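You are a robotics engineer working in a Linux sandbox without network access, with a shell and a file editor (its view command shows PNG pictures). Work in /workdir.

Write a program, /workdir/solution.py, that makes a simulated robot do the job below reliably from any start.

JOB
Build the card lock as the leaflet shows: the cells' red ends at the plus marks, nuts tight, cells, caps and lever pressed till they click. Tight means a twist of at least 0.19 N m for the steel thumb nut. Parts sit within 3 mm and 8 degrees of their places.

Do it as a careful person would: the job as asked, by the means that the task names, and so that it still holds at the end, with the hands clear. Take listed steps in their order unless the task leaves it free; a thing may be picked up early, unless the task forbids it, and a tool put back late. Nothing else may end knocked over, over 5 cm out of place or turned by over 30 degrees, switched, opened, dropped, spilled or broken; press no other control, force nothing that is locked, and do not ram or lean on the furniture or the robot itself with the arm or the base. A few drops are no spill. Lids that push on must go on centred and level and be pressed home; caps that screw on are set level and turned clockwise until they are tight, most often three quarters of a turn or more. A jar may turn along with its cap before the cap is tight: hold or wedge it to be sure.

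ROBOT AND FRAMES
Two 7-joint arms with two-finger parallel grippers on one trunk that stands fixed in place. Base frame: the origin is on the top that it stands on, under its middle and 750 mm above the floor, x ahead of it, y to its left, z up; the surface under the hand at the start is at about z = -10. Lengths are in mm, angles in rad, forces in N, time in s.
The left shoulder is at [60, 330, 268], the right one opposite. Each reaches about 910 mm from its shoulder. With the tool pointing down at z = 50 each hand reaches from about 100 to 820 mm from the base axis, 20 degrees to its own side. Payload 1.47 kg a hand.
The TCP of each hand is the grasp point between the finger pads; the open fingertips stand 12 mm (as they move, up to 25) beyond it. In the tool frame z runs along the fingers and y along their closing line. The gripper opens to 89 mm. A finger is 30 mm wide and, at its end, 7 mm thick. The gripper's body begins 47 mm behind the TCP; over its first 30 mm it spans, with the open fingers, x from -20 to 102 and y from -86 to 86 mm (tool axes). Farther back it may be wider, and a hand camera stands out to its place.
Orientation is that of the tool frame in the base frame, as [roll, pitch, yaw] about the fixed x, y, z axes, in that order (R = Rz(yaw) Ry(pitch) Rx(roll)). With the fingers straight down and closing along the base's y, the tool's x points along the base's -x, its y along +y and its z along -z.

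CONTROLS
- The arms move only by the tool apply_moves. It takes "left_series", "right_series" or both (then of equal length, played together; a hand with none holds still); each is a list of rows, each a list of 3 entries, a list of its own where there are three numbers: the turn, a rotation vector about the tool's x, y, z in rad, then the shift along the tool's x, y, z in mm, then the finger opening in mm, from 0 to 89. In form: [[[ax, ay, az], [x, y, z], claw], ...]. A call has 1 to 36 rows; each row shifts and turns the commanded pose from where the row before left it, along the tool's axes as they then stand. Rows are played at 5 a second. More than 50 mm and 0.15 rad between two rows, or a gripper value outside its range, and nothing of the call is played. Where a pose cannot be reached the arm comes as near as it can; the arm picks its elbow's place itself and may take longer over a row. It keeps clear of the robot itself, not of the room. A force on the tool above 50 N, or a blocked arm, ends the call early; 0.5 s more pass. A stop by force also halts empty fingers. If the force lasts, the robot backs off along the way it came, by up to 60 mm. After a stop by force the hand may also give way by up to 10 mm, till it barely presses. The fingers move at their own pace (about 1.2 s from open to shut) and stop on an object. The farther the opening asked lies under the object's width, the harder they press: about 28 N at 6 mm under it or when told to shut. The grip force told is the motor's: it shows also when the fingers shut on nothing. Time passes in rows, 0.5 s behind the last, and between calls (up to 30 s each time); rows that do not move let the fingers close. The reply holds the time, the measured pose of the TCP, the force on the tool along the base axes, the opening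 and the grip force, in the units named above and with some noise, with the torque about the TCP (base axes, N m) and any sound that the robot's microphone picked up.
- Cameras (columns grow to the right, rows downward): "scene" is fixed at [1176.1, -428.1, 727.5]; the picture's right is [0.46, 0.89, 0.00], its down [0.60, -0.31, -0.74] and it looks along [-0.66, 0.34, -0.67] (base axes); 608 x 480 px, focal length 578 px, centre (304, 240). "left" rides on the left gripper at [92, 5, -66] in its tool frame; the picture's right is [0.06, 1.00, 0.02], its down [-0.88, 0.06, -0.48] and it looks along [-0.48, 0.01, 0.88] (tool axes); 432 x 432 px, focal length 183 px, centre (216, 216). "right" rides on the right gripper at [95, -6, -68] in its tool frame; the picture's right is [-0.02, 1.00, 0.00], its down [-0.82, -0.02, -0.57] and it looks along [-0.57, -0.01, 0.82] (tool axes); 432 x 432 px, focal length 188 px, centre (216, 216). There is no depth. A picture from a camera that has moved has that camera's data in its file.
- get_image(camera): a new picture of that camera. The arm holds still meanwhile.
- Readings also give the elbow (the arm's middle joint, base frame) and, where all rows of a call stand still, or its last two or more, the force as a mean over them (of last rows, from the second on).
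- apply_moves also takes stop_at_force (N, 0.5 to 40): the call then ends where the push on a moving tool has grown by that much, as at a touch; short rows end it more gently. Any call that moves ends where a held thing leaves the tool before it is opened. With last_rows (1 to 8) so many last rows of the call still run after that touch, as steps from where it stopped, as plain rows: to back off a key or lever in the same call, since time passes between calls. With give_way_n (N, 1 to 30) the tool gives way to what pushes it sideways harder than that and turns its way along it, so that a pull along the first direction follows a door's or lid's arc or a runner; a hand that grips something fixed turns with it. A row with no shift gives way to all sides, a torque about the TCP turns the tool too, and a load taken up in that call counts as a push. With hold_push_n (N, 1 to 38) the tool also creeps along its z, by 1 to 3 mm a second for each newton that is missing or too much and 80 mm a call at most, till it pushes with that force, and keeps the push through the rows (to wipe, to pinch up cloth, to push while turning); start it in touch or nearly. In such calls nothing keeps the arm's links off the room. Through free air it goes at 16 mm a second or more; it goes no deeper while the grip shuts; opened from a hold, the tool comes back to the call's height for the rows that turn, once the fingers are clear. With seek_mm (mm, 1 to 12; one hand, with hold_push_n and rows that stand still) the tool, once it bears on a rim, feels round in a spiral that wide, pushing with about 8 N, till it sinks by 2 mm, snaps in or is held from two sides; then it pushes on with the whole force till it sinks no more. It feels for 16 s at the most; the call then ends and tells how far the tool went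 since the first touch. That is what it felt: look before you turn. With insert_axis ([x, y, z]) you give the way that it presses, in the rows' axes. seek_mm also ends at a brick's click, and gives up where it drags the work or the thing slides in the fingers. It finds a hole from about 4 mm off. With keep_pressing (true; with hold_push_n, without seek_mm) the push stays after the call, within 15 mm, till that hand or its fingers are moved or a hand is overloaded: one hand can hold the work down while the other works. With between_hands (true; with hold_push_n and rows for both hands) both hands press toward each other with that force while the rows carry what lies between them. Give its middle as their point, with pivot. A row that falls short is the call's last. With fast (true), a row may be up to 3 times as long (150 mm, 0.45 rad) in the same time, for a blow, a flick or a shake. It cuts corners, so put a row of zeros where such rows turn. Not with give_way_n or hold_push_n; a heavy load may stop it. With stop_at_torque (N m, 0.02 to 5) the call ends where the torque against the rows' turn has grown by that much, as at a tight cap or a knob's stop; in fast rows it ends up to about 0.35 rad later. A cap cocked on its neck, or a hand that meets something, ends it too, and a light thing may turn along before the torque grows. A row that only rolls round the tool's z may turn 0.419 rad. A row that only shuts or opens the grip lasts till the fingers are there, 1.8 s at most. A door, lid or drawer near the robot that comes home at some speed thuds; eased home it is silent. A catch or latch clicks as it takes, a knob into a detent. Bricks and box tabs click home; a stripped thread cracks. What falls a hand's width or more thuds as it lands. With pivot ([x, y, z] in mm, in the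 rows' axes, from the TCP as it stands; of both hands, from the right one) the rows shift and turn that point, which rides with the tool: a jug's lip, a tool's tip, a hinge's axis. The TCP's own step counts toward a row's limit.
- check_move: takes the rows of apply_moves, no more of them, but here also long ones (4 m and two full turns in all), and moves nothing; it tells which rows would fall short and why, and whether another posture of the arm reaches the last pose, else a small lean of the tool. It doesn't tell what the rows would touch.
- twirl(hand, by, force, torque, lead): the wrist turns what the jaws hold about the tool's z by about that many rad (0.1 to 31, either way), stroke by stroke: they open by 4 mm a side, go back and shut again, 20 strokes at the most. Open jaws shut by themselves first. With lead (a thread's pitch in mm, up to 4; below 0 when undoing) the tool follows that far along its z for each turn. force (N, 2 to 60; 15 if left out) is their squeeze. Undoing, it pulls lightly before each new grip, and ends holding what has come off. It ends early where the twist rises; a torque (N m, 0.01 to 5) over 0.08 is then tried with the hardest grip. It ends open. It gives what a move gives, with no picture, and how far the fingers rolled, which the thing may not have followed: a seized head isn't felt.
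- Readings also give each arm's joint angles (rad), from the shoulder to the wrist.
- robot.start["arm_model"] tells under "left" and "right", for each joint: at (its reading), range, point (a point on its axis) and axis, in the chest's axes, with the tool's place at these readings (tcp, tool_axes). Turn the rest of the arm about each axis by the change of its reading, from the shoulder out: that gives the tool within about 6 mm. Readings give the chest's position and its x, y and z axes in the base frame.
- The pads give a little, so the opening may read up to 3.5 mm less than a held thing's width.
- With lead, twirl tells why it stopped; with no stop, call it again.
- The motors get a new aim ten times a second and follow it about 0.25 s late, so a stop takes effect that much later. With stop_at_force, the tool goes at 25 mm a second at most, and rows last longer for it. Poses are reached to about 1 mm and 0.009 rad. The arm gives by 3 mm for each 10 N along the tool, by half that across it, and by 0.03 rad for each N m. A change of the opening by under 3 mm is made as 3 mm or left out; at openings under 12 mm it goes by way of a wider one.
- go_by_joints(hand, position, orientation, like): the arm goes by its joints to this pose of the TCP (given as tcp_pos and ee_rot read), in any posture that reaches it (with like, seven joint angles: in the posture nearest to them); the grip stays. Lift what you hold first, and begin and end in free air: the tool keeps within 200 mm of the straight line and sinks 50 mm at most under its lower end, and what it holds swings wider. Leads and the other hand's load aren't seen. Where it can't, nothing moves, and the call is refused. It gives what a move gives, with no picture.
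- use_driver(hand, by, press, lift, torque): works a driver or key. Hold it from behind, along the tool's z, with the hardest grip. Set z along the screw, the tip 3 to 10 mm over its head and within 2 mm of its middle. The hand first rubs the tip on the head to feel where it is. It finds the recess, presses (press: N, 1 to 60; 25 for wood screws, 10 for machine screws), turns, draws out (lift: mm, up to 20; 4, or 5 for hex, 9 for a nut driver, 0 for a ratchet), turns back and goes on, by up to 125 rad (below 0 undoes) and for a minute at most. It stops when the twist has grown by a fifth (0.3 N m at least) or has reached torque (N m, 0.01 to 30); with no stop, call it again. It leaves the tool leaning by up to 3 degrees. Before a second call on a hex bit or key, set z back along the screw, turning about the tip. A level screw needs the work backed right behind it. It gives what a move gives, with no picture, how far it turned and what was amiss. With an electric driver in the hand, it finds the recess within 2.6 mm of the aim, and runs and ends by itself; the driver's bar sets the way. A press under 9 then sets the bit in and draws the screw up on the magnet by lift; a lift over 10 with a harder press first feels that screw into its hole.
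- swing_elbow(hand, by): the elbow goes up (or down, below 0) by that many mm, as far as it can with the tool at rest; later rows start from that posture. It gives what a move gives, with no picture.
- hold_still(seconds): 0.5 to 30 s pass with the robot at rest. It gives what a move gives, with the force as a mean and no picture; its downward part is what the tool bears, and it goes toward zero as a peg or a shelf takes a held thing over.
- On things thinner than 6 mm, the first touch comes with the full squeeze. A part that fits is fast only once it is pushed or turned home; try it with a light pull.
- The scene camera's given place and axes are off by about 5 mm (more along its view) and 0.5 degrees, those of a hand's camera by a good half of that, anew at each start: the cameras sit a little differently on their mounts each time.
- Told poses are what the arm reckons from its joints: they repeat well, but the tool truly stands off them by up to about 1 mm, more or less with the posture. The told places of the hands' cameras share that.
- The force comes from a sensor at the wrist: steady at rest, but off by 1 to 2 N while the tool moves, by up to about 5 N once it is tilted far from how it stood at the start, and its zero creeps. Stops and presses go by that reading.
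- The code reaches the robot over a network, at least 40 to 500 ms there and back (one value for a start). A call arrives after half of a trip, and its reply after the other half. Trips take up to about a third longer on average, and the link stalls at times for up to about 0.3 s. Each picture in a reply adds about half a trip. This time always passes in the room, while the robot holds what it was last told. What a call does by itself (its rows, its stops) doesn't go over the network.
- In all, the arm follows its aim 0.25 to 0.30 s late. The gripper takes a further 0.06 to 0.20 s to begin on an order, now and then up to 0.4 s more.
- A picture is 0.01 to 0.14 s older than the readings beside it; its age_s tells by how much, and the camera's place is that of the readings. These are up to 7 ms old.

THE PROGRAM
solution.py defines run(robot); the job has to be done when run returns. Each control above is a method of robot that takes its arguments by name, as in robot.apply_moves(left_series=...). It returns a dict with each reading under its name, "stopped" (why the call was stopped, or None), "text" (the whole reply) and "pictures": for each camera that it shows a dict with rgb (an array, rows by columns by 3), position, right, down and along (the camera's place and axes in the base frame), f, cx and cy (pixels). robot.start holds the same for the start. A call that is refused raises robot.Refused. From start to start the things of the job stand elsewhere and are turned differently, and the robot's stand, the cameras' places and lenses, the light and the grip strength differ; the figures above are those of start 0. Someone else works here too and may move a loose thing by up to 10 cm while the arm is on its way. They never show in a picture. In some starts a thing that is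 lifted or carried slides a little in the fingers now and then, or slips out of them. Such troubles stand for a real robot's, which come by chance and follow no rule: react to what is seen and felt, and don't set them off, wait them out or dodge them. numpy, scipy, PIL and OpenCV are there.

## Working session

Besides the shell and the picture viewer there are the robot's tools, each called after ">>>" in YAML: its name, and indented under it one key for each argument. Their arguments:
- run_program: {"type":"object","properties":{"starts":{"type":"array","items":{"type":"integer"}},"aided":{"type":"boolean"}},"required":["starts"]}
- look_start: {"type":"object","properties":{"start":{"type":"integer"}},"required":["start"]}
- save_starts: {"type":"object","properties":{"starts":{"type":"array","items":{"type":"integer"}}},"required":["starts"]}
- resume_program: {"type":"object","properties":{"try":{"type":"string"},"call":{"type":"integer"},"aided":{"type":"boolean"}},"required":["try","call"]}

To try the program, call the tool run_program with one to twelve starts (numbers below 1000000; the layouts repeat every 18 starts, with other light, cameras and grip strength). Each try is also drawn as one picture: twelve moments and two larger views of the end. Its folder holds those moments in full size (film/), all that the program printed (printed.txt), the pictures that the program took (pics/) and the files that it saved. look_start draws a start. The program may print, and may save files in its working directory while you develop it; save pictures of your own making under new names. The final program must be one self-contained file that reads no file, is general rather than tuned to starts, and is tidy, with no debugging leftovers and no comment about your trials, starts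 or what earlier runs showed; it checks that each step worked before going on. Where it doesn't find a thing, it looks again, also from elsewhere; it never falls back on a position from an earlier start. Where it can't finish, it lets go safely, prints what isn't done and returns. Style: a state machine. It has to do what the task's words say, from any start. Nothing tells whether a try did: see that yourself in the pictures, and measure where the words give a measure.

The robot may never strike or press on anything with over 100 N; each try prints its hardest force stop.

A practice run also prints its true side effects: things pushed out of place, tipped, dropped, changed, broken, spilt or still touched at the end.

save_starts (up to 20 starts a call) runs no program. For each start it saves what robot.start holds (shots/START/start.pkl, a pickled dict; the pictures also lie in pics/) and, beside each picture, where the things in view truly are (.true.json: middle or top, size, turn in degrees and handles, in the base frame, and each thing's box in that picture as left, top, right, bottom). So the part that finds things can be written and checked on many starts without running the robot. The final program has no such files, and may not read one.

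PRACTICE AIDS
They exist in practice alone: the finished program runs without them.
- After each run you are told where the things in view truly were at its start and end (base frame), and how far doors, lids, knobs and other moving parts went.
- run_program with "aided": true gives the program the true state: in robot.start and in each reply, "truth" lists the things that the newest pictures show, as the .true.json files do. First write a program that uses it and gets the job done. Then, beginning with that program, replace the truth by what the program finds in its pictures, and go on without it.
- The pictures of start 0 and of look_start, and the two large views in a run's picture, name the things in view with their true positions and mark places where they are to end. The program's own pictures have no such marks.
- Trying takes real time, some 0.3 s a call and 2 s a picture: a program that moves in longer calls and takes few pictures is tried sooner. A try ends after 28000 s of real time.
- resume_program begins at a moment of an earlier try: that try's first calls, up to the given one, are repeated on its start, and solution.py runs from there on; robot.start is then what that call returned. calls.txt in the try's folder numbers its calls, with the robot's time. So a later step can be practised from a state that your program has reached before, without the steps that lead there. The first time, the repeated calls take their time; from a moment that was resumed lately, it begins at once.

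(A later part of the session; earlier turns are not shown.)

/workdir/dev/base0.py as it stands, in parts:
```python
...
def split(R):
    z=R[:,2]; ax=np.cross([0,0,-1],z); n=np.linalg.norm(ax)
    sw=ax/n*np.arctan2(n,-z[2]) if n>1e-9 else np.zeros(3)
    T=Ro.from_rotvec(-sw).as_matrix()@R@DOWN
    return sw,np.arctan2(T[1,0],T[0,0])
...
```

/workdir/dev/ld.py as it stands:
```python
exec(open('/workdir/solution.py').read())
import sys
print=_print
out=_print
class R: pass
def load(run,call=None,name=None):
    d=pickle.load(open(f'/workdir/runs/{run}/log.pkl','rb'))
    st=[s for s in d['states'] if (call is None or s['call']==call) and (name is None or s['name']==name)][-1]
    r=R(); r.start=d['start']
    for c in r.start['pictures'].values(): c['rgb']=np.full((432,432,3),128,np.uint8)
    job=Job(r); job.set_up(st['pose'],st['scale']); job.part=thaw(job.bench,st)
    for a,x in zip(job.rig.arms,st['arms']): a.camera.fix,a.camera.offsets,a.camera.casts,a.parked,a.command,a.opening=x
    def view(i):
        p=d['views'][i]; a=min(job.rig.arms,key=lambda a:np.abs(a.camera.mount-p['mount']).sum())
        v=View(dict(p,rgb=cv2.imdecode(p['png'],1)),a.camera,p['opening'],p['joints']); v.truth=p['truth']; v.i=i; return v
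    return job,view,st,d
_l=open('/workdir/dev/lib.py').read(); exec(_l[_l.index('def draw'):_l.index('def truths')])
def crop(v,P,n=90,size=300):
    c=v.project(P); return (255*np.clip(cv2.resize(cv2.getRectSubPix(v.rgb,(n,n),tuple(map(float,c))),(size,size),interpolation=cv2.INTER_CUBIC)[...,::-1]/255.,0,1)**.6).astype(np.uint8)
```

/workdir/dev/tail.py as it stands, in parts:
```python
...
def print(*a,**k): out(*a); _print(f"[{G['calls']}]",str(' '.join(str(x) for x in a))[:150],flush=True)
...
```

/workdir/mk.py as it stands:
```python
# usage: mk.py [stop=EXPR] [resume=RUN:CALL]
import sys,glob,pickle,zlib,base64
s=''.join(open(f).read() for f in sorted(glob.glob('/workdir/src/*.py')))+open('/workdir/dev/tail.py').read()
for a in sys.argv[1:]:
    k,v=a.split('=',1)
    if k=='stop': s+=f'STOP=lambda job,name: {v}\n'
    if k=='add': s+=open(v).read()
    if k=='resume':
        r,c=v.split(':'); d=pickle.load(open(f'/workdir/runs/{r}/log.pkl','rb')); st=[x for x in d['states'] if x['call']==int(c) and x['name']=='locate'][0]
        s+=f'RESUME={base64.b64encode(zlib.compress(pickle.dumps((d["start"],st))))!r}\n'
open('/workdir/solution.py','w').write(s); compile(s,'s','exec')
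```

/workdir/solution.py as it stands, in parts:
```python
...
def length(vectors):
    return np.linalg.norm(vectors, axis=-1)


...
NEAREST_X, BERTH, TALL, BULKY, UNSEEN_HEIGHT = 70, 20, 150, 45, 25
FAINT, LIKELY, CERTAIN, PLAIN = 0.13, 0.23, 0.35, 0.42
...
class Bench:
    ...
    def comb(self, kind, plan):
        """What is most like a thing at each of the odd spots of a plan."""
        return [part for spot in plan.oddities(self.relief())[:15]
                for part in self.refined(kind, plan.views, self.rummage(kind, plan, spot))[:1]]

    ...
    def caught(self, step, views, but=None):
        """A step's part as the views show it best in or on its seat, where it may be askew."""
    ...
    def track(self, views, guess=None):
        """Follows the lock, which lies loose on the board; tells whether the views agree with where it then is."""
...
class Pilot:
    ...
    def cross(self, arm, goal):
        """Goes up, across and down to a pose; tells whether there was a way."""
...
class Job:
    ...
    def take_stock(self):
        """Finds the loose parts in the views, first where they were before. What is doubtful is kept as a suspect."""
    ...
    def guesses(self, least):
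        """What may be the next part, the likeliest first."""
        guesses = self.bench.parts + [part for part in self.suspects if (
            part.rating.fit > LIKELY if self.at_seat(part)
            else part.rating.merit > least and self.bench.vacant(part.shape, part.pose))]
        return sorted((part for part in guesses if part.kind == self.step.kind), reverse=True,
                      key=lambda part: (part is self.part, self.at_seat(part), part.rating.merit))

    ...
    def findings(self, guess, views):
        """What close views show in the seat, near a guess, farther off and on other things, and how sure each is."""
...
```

View /workdir/v/a.png

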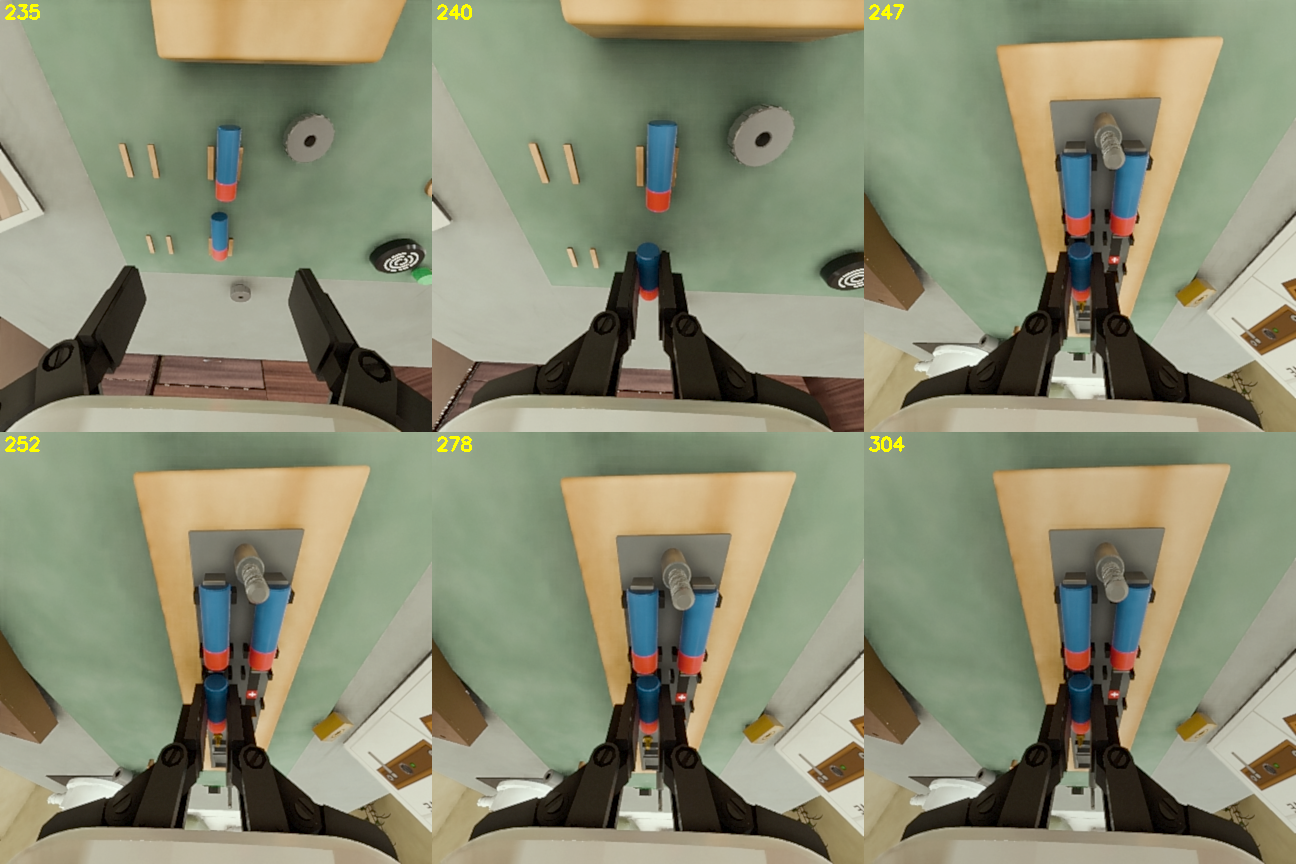

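```bash
cd /workdir; cat > dev/pp.py <<'E'
import sys,glob,cv2,numpy as np
ims=[]; D=f'/workdir/runs/{sys.argv[1]}'
F=sorted((f for f in glob.glob(D+'/pics/*.png') if '/000_' not in f),key=lambda f:int(f.split('/')[-1].split('_')[0]))
C=[l.split()[0] for l in open(D+'/calls.txt') if 'get_image' in l]; print(len(F),len(C))
for n in sys.argv[2:]:
    im=cv2.imread(F[C.index(n)]); im=np.uint8(255*(im/255)**.7); cv2.putText(im,n,(4,18),0,.6,(0,255,255),2); ims.append(im)
while len(ims)%3: ims.append(ims[0]*0)
cv2.imwrite('/workdir/v/a.png',np.vstack([np.hstack(ims[i:i+3]) for i in range(0,len(ims),3)]))
E
python dev/pp.py 037_start105 235 240 247 252 278 304
```

```text
230 230
```

View /workdir/v/a.png

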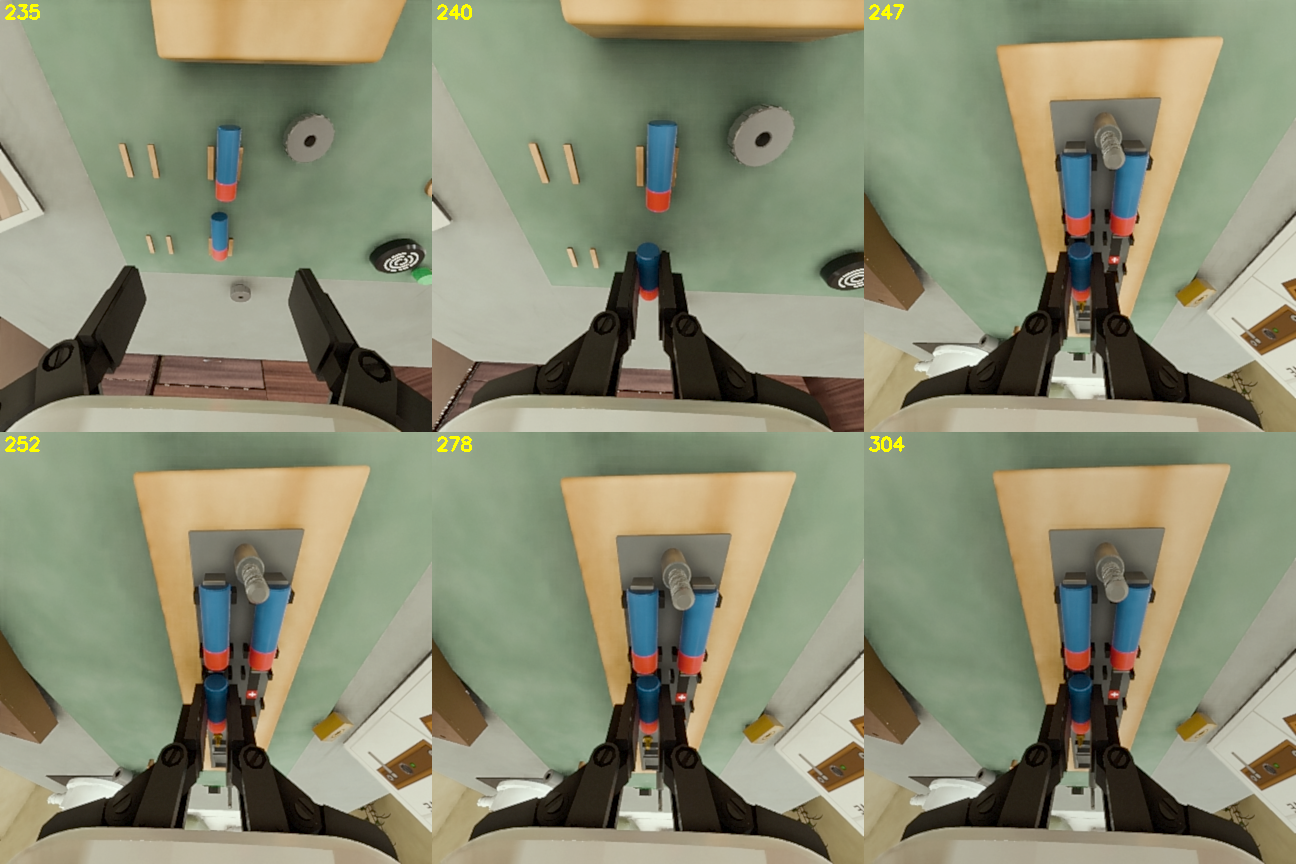

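>>> run_program:
  starts: [108,109,110,111,112,113,114,115]

```text
start 108: the program ran to its end; ended at 1974 s after 1041 calls; force stops 0; side effects: none; picture: runs/038_start108/film.png
truly, at the start (base frame, mm): spring cassette middle [290.0, -158.0, 10.0], turned 70.0 degrees; square spindle middle [859.0, 107.0, 28.0], turned -176.0 degrees; clutch motor middle [502.0, 132.0, 13.0], turned 29.0 degrees; reader circuit middle [829.0, 37.0, 10.0], turned 35.0 degrees; bronze lock cover middle [618.0, -135.0, 17.0], turned 155.0 degrees; lock cell middle [268.0, 76.0, 9.0], turned 11.0 degrees; lock cell middle [337.0, 106.0, 9.0], turned 180.0 degrees; lock cell middle [274.0, 43.0, 9.0], turned -177.0 degrees; lock cell middle [357.0, 47.0, 9.0], turned -177.0 degrees; steel thumb nut middle [306.0, -28.0, 10.0], turned -69.0 degrees; steel thumb nut middle [363.0, -18.0, 10.0], turned -21.0 degrees; round reader cap middle [632.0, 140.0, 9.0], turned 72.0 degrees; green signal lens middle [384.0, -151.0, 9.0], turned -6.0 degrees; door lever middle [862.0, -80.0, 13.0], turned -55.0 degrees; card lock leaflet middle [581.0, 300.0, 120.0], turned 3.0 degrees; lock chassis middle [568.0, 45.0, 40.0], turned 3.0 degrees
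truly, at the end (base frame, mm): bronze lock cover middle [567.0, 50.0, 46.0], turned 1.0 degrees; steel thumb nut middle [695.0, 52.0, 68.0], turned 144.0 degrees; steel thumb nut middle [438.0, 47.0, 68.0], turned -56.0 degrees; round reader cap middle [587.0, 50.0, 65.0], turned 75.0 degrees; green signal lens middle [548.0, 50.0, 65.0], turned 137.0 degrees; door lever middle [667.0, 5.0, 84.0], turned 2.0 degrees
The lock is built.

start 109: the program ran to its end; ended at 2342 s after 1049 calls; force stops 0; side effects: none; picture: runs/038_start109/film.png
truly, at the start (base frame, mm): spring cassette middle [330.0, -177.0, 19.0], turned -117.0 degrees; square spindle middle [487.0, -261.0, 37.0], turned -93.0 degrees; clutch motor middle [516.0, -65.0, 22.0], turned 135.0 degrees; reader circuit middle [434.0, -283.0, 19.0], turned 44.0 degrees; bronze lock cover middle [221.0, 34.0, 26.0], turned 103.0 degrees; lock cell middle [456.0, 340.0, 18.0], turned 106.0 degrees; lock cell middle [478.0, 246.0, 18.0], turned -94.0 degrees; lock cell middle [416.0, 338.0, 18.0], turned 90.0 degrees; lock cell middle [417.0, 254.0, 18.0], turned 90.0 degrees; steel thumb nut middle [342.0, 381.0, 18.0], turned -88.0 degrees; steel thumb nut middle [367.0, 227.0, 18.0], turned -68.0 degrees; round reader cap middle [179.0, 308.0, 9.0], turned 121.0 degrees; green signal lens middle [256.0, 356.0, 18.0], turned 152.0 degrees; door lever middle [194.0, -189.0, 20.0], turned 177.0 degrees; card lock leaflet middle [661.0, 21.0, 127.0], turned -90.0 degrees; lock chassis middle [405.0, 40.0, 49.0], turned -90.0 degrees
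truly, at the end (base frame, mm): bronze lock cover middle [405.0, 40.0, 56.0], turned -90.0 degrees; steel thumb nut middle [404.0, 170.0, 78.0], turned 143.0 degrees; steel thumb nut middle [406.0, -91.0, 78.0], turned -23.0 degrees; round reader cap middle [405.0, 20.0, 75.0], turned -137.0 degrees; green signal lens middle [405.0, 60.0, 75.0], turned -48.0 degrees; door lever middle [358.0, -60.0, 93.0], turned -90.0 degrees
The lock is built.

start 110: the program ran to its end; ended at 2133 s after 1035 calls; force stops 0; side effects: none; picture: runs/038_start110/film.png
truly, at the start (base frame, mm): spring cassette middle [483.0, -30.0, 19.0], turned -82.0 degrees; square spindle middle [456.0, -380.0, 37.0], turned -83.0 degrees; clutch motor middle [492.0, -227.0, 22.0], turned 48.0 degrees; reader circuit middle [500.0, -334.0, 19.0], turned 55.0 degrees; bronze lock cover middle [287.0, -112.0, 26.0], turned 87.0 degrees; lock cell middle [432.0, 194.0, 18.0], turned 82.0 degrees; lock cell middle [445.0, 97.0, 18.0], turned -79.0 degrees; lock cell middle [380.0, 176.0, 18.0], turned 94.0 degrees; lock cell middle [378.0, 105.0, 18.0], turned 75.0 degrees; steel thumb nut middle [301.0, 180.0, 19.0], turned 150.0 degrees; steel thumb nut middle [323.0, 129.0, 19.0], turned -171.0 degrees; round reader cap middle [203.0, 223.0, 18.0], turned 157.0 degrees; green signal lens middle [152.0, 70.0, 6.0], turned 135.0 degrees; door lever middle [187.0, -342.0, 17.0], turned -116.0 degrees; lock chassis middle [401.0, -106.0, 49.0], turned -87.0 degrees; card lock board middle [357.0, -109.0, 19.0], turned -87.0 degrees
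truly, at the end (base frame, mm): bronze lock cover middle [401.0, -107.0, 55.0], turned -87.0 degrees; steel thumb nut middle [409.0, -234.0, 77.0], turned 8.0 degrees; steel thumb nut middle [394.0, 21.0, 77.0], turned 67.0 degrees; round reader cap middle [403.0, -126.0, 74.0], turned 170.0 degrees; green signal lens middle [400.0, -87.0, 74.0], turned 103.0 degrees; door lever middle [360.0, -210.0, 92.0], turned -84.0 degrees
Setback: the left hand did not arrive: stopped in row 2 (left hand): the held thing left the tool; the commanded pose is now the measured one.
The lock is built.

start 111: the program ran to its end; ended at 2126 s after 1035 calls; force stops 0; side effects: none; picture: runs/038_start111/film.png
truly, at the start (base frame, mm): spring cassette middle [347.0, -194.0, 17.0], turned -82.0 degrees; square spindle middle [500.0, -287.0, 35.0], turned 109.0 degrees; clutch motor middle [515.0, 113.0, 20.0], turned 158.0 degrees; reader circuit middle [558.0, -369.0, 6.0], turned -110.0 degrees; bronze lock cover middle [167.0, -45.0, 13.0], turned -89.0 degrees; lock cell middle [485.0, 252.0, 16.0], turned 91.0 degrees; lock cell middle [446.0, 178.0, 16.0], turned -88.0 degrees; lock cell middle [408.0, 263.0, 16.0], turned -89.0 degrees; lock cell middle [412.0, 182.0, 16.0], turned 93.0 degrees; steel thumb nut middle [320.0, 336.0, 6.0], turned 91.0 degrees; steel thumb nut middle [334.0, 148.0, 17.0], turned -152.0 degrees; round reader cap middle [163.0, 277.0, 5.0], turned -157.0 degrees; green signal lens middle [184.0, 187.0, 5.0], turned 66.0 degrees; door lever middle [237.0, -268.0, 19.0], turned 175.0 degrees; lock chassis middle [410.0, -24.0, 47.0], turned -87.0 degrees; card lock board middle [367.0, -26.0, 17.0], turned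 -87.0 degrees
truly, at the end (base frame, mm): bronze lock cover middle [409.0, -23.0, 53.0], turned -88.0 degrees; steel thumb nut middle [405.0, 101.0, 74.0], turned 174.0 degrees; steel thumb nut middle [413.0, -149.0, 74.0], turned 44.0 degrees; round reader cap middle [410.0, -42.0, 71.0], turned -128.0 degrees; green signal lens middle [409.0, -4.0, 71.0], turned 19.0 degrees; door lever middle [366.0, -120.0, 89.0], turned -88.0 degrees
The lock is built.

start 112: the program ran to its end; ended at 1959 s after 1022 calls; force stops 0; side effects: none; picture: runs/038_start112/film.png
truly, at the start (base frame, mm): spring cassette middle [431.0, -81.0, 16.0], turned 93.0 degrees; square spindle middle [415.0, -212.0, 33.0], turned -101.0 degrees; clutch motor middle [448.0, 61.0, 19.0], turned -32.0 degrees; reader circuit middle [338.0, -270.0, 12.0], turned -22.0 degrees; bronze lock cover middle [221.0, 32.0, 23.0], turned 93.0 degrees; lock cell middle [439.0, 346.0, 15.0], turned 88.0 degrees; lock cell middle [418.0, 266.0, 15.0], turned -108.0 degrees; lock cell middle [367.0, 343.0, 15.0], turned 92.0 degrees; lock cell middle [381.0, 268.0, 15.0], turned 88.0 degrees; steel thumb nut middle [340.0, 405.0, 7.0], turned 81.0 degrees; steel thumb nut middle [322.0, 271.0, 16.0], turned 89.0 degrees; round reader cap middle [198.0, 370.0, 15.0], turned 127.0 degrees; card lock leaflet middle [611.0, 50.0, 127.0], turned -93.0 degrees; lock chassis middle [363.0, 69.0, 45.0], turned -92.0 degrees; card lock board middle [321.0, 70.0, 16.0], turned -92.0 degrees
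truly, at the end (base frame, mm): bronze lock cover middle [360.0, 69.0, 51.0], turned -90.0 degrees; steel thumb nut middle [361.0, 190.0, 72.0], turned 24.0 degrees; steel thumb nut middle [358.0, -53.0, 72.0], turned 67.0 degrees; round reader cap middle [360.0, 51.0, 68.0], turned 164.0 degrees; green signal lens middle [360.0, 88.0, 68.0], turned 172.0 degrees; door lever middle [315.0, -23.0, 86.0], turned -90.0 degrees
The lock is built.

start 113: the program ran to its end; ended at 1921 s after 1011 calls; force stops 0; side effects: none; picture: runs/038_start113/film.png
truly, at the start (base frame, mm): spring cassette middle [282.0, 307.0, 17.0], turned 89.0 degrees; square spindle middle [407.0, -229.0, 33.0], turned 92.0 degrees; clutch motor middle [458.0, -28.0, 19.0], turned -110.0 degrees; reader circuit middle [331.0, -294.0, 12.0], turned 95.0 degrees; lock cell middle [457.0, 336.0, 16.0], turned 80.0 degrees; lock cell middle [453.0, 254.0, 16.0], turned -95.0 degrees; lock cell middle [400.0, 334.0, 16.0], turned 81.0 degrees; lock cell middle [396.0, 247.0, 16.0], turned 89.0 degrees; steel thumb nut middle [345.0, 324.0, 16.0], turned 107.0 degrees; steel thumb nut middle [349.0, 261.0, 16.0], turned 2.0 degrees; round reader cap middle [459.0, 60.0, 16.0], turned 77.0 degrees; green signal lens middle [167.0, 287.0, 5.0], turned 112.0 degrees; door lever middle [256.0, -208.0, 19.0], turned -175.0 degrees; card lock leaflet middle [617.0, -15.0, 127.0], turned -95.0 degrees; lock chassis middle [379.0, 47.0, 45.0], turned -91.0 degrees; card lock board middle [337.0, 48.0, 16.0], turned -91.0 degrees
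truly, at the end (base frame, mm): bronze lock cover middle [380.0, 49.0, 51.0], turned -91.0 degrees; steel thumb nut middle [377.0, -74.0, 72.0], turned -87.0 degrees; steel thumb nut middle [382.0, 170.0, 72.0], turned -14.0 degrees; round reader cap middle [380.0, 30.0, 69.0], turned 36.0 degrees; green signal lens middle [380.0, 67.0, 69.0], turned -121.0 degrees; door lever middle [333.0, -43.0, 86.0], turned -91.0 degrees
The lock is built.

start 114: the program ran to its end; ended at 1933 s after 1033 calls; force stops 0; side effects: none; picture: runs/038_start114/film.png
truly, at the start (base frame, mm): spring cassette middle [281.0, 323.0, 10.0], turned 74.0 degrees; square spindle middle [406.0, -284.0, 28.0], turned -121.0 degrees; clutch motor middle [468.0, -72.0, 13.0], turned 99.0 degrees; reader circuit middle [283.0, -334.0, 10.0], turned -33.0 degrees; bronze lock cover middle [255.0, 14.0, 17.0], turned -110.0 degrees; lock cell middle [469.0, 289.0, 9.0], turned 70.0 degrees; lock cell middle [457.0, 190.0, 9.0], turned -90.0 degrees; lock cell middle [428.0, 281.0, 9.0], turned 84.0 degrees; lock cell middle [395.0, 191.0, 9.0], turned -102.0 degrees; steel thumb nut middle [387.0, 328.0, 10.0], turned -16.0 degrees; steel thumb nut middle [330.0, 242.0, 10.0], turned -125.0 degrees; round reader cap middle [472.0, -184.0, 9.0], turned 102.0 degrees; green signal lens middle [147.0, -46.0, -2.0], turned -79.0 degrees; door lever middle [245.0, -258.0, 13.0], turned -33.0 degrees; lock chassis middle [382.0, -9.0, 40.0], turned -96.0 degrees; card lock board middle [339.0, -4.0, 10.0], turned -96.0 degrees
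truly, at the end (base frame, mm): bronze lock cover middle [382.0, -10.0, 46.0], turned -97.0 degrees; steel thumb nut middle [396.0, 118.0, 68.0], turned -107.0 degrees; steel thumb nut middle [368.0, -136.0, 68.0], turned -107.0 degrees; round reader cap middle [380.0, -29.0, 65.0], turned -86.0 degrees; green signal lens middle [385.0, 10.0, 65.0], turned 6.0 degrees; door lever middle [325.0, -102.0, 84.0], turned -96.0 degrees
Setback: the left hand did not arrive: stopped in row 28 (left hand): the held thing left the tool; the commanded pose is now the measured one.
The lock is built.

start 115: the program ran to its end; ended at 2217 s after 1007 calls; force stops 0; side effects: none; picture: runs/038_start115/film.png
truly, at the start (base frame, mm): spring cassette middle [523.0, -185.0, 13.0], turned 166.0 degrees; square spindle middle [474.0, -326.0, 31.0], turned -95.0 degrees; clutch motor middle [341.0, -177.0, 16.0], turned -7.0 degrees; reader circuit middle [343.0, -306.0, 13.0], turned 135.0 degrees; bronze lock cover middle [193.0, -21.0, 15.0], turned 92.0 degrees; lock cell middle [469.0, 255.0, 12.0], turned 79.0 degrees; lock cell middle [479.0, 140.0, 12.0], turned -67.0 degrees; lock cell middle [434.0, 267.0, 12.0], turned 89.0 degrees; lock cell middle [432.0, 178.0, 12.0], turned 100.0 degrees; steel thumb nut middle [352.0, 183.0, 13.0], turned 138.0 degrees; steel thumb nut middle [392.0, 145.0, 13.0], turned 122.0 degrees; round reader cap middle [272.0, 245.0, 12.0], turned -92.0 degrees; green signal lens middle [327.0, 146.0, 12.0], turned 38.0 degrees; door lever middle [213.0, -242.0, 14.0], turned 165.0 degrees; lock chassis middle [423.0, -45.0, 43.0], turned -89.0 degrees; card lock board middle [379.0, -46.0, 13.0],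 turned -89.0 degrees
truly, at the end (base frame, mm): bronze lock cover middle [420.0, -44.0, 50.0], turned -90.0 degrees; steel thumb nut middle [419.0, -173.0, 72.0], turned 34.0 degrees; steel thumb nut middle [422.0, 83.0, 72.0], turned 93.0 degrees; round reader cap middle [420.0, -64.0, 68.0], turned 22.0 degrees; green signal lens middle [420.0, -25.0, 68.0], turned 100.0 degrees; door lever middle [373.0, -142.0, 87.0], turned -90.0 degrees
The lock is built.
```

```bash
cd /workdir; python dev/chk.py 038 108:567,50,46,1.1 109:405,40,56,-89.6 110:401,-107,55,-86.6 111:409,-23,53,-88.2 112:360,69,51,-90.5 113:380,49,51,-91.2 114:382,-10,46,-96.5 115:420,-44,50,-90.5
```

```text
(no output)
```

View /workdir/v/a.png

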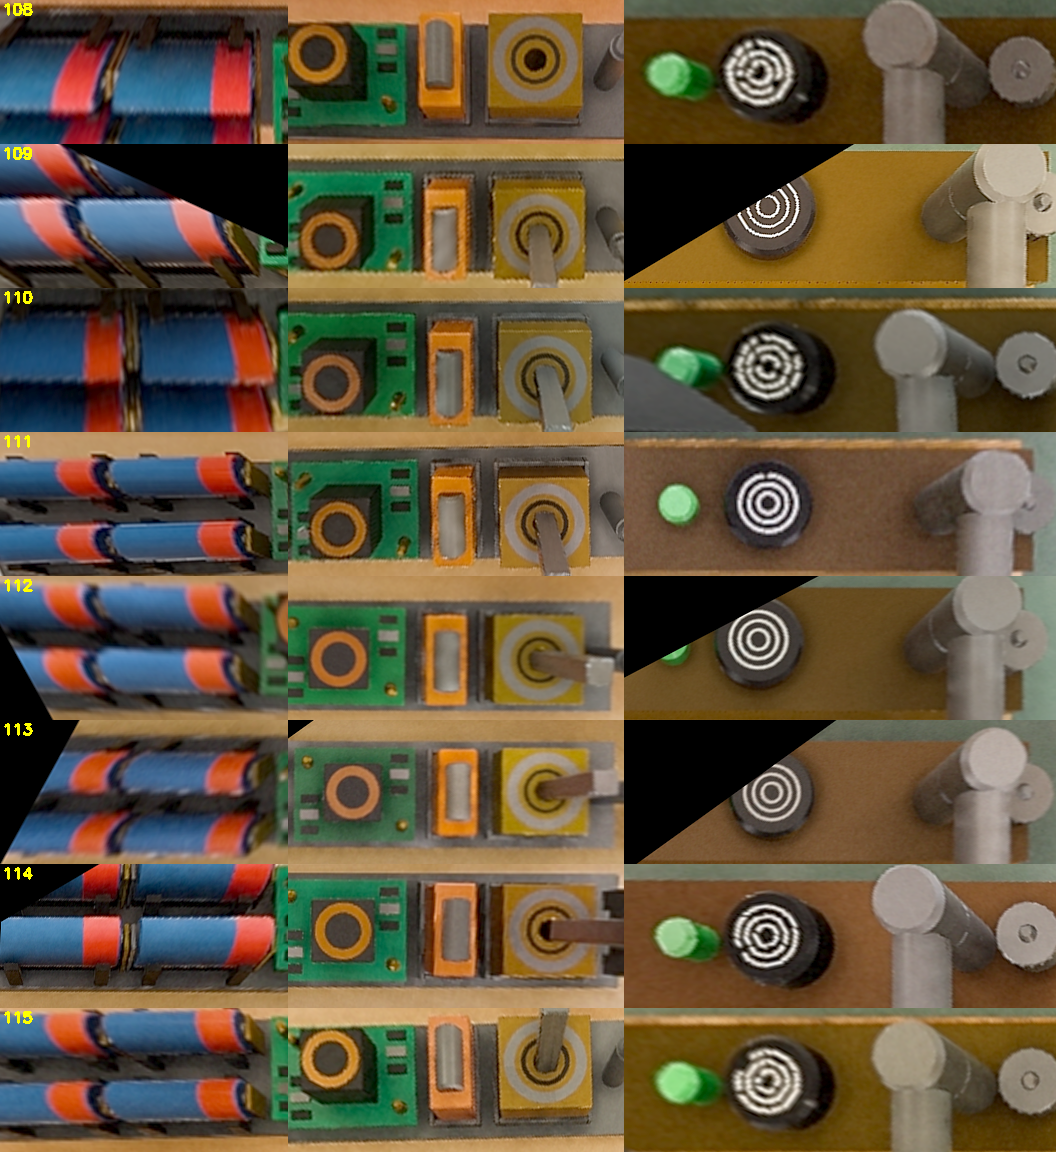

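```bash
cd /workdir; export OMP_NUM_THREADS=1; cat > v/lf.py <<'E'
import glob,json,cv2,numpy as np
A='100:410,53,50,-86 101:377,108,48,-84 102:381,-20,47,-85 103:408,-12,52,-87.4 104:416,-21,48,-85 105:382,43,50,-93 106:391,64,46,-88.3 107:409,-39,46,-95.4 108:567,45,46,3 109:405,40,56,-89.6 110:401,-107,55,-86.6 111:409,-23,53,-87 112:360,69,51,-92 113:380,49,51,-91.2 114:382,-10,46,-96.5 115:420,-44,50,-89'.split()
ims=[]
for a in A:
    s,p=a.split(':'); x,y,z,yaw=map(float,p.split(',')); yaw=np.radians(yaw); ex=np.array([np.cos(yaw),np.sin(yaw),0]); ey=np.cross([0,0,1],ex)
    up=np.cos(.94)*ey+np.sin(.94)*np.array([0,0,1]); o=np.array([x,y,z-54])+152*ey
    def maps(f,k):
        c=json.load(open(f[:-3]+'json')); U,V=np.meshgrid(np.arange(-260,260,1/k),np.arange(330,0,-1/k))
        P=o+U[...,None]*ex+V[...,None]*up-c['position']; d=np.maximum(P@c['along'],1)
        return np.float32(c['cx']+c['f']*(P@c['right'])/d),np.float32(c['cy']+c['f']*(P@c['down'])/d)
    def score(f):
        u,v=maps(f,.05); ok=(u>0)&(u<432)&(v>0)&(v<290); J=np.abs(np.gradient(u,axis=0)*np.gradient(v,axis=1)-np.gradient(u,axis=1)*np.gradient(v,axis=0))
        return np.mean(ok*np.minimum(J,60))
    f=max((f for f in glob.glob(f'runs/03[78]_start{s}/pics/*.png') if 'scene' not in f),key=score)
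    im=cv2.remap(cv2.imread(f),*maps(f,.68),cv2.INTER_LINEAR); cv2.putText(im,s,(2,14),0,.5,(0,0,255),2); ims.append(im)
cv2.imwrite('v/a.png',np.vstack([np.hstack(ims[i:i+4]) for i in range(0,16,4)]))
E
python v/lf.py
python mk.py; cat > v/t3.py <<'E'
exec(open('/workdir/dev/ld.py').read())
run='034_start49'
job,view,st,d=load(run,None,'end'); S=d['states']
n=[n for n,s in enumerate(S) if s['name']=='take_stock'][1]; s=S[n]
job,view,st,_=load(run,s['call'],'take_stock'); b=job.bench
job.views=V=[view(i) for i in range(S[n-1]['nview'],s['nview'])]
P=np.array(min((t['centre'] for v in V for t in v.truth if 'nut' in t['name']),key=lambda c:c[2]))
job.tally[job.step]['setbacks']=1
t=time.time(); print(job.take_stock()().__name__,[(round(float(g.rating.merit),2),round(length(g.middle-P))) for g in job.guesses(FAINT)][:8],round(time.time()-t))
plan=b.plan(V)
for k,sh in b.shapes.items():
    if sh.radius<BULKY:
        t=time.time(); r=b.comb(k,plan); print(k,round(sh.radius),len(r),round(max([p.rating.merit for p in r],default=0),2),round(time.time()-t),flush=True)
g=job.guesses(FAINT)[0]
print('no views:',[round(float(x),2) for _,x in job.findings(g,[])],b.comb('nut',b.plan([])),b.caught(job.step,[]).rating,b.track([]))
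job.views=[]; print(job.take_stock()().__name__)
E
python v/t3.py; python final.py | tail -1; cmp solution.py v/final_037.py && echo same
```

```text
    found cap [296.1 346.5   5.4] z [0.   0.01 1.  ] <m0.54 e0.54 p0.77 s0.99> 
    found lens [276.5 149.4  17.7] z [-0.01  0.01  1.  ] <m0.49 e0.49 p0.96 s0.96> 
    found lever [ 277.9 -269.2   20.2] z [0.46 0.89 0.01] <m0.53 e0.56 p0.89 s0.86> 
    found nut [ 275.4 -304.4   25.5] z [-0.01  0.98  0.22] <m0.30 e0.38 p0.42 s0.98> 
locate [(0.32, 1), (0.3, 634), (0.29, 623), (0.28, 623), (0.28, 623), (0.28, 623), (0.28, 623), (0.27, 623)] 61
cell 23 15 0.1 32
circuit 32 15 0.23 106
motor 20 13 0.21 54
cassette 24 12 0.31 38
spindle 24 14 0.39 20
nut 14 15 0.32 25
cap 19 15 0.38 34
lens 9 15 0.07 16
no views: [0.05, 0.05, 0.02] [] <m-0.00 e0.00 p0.00 s0.00> True
locate
2343 lines; long: []
same
```

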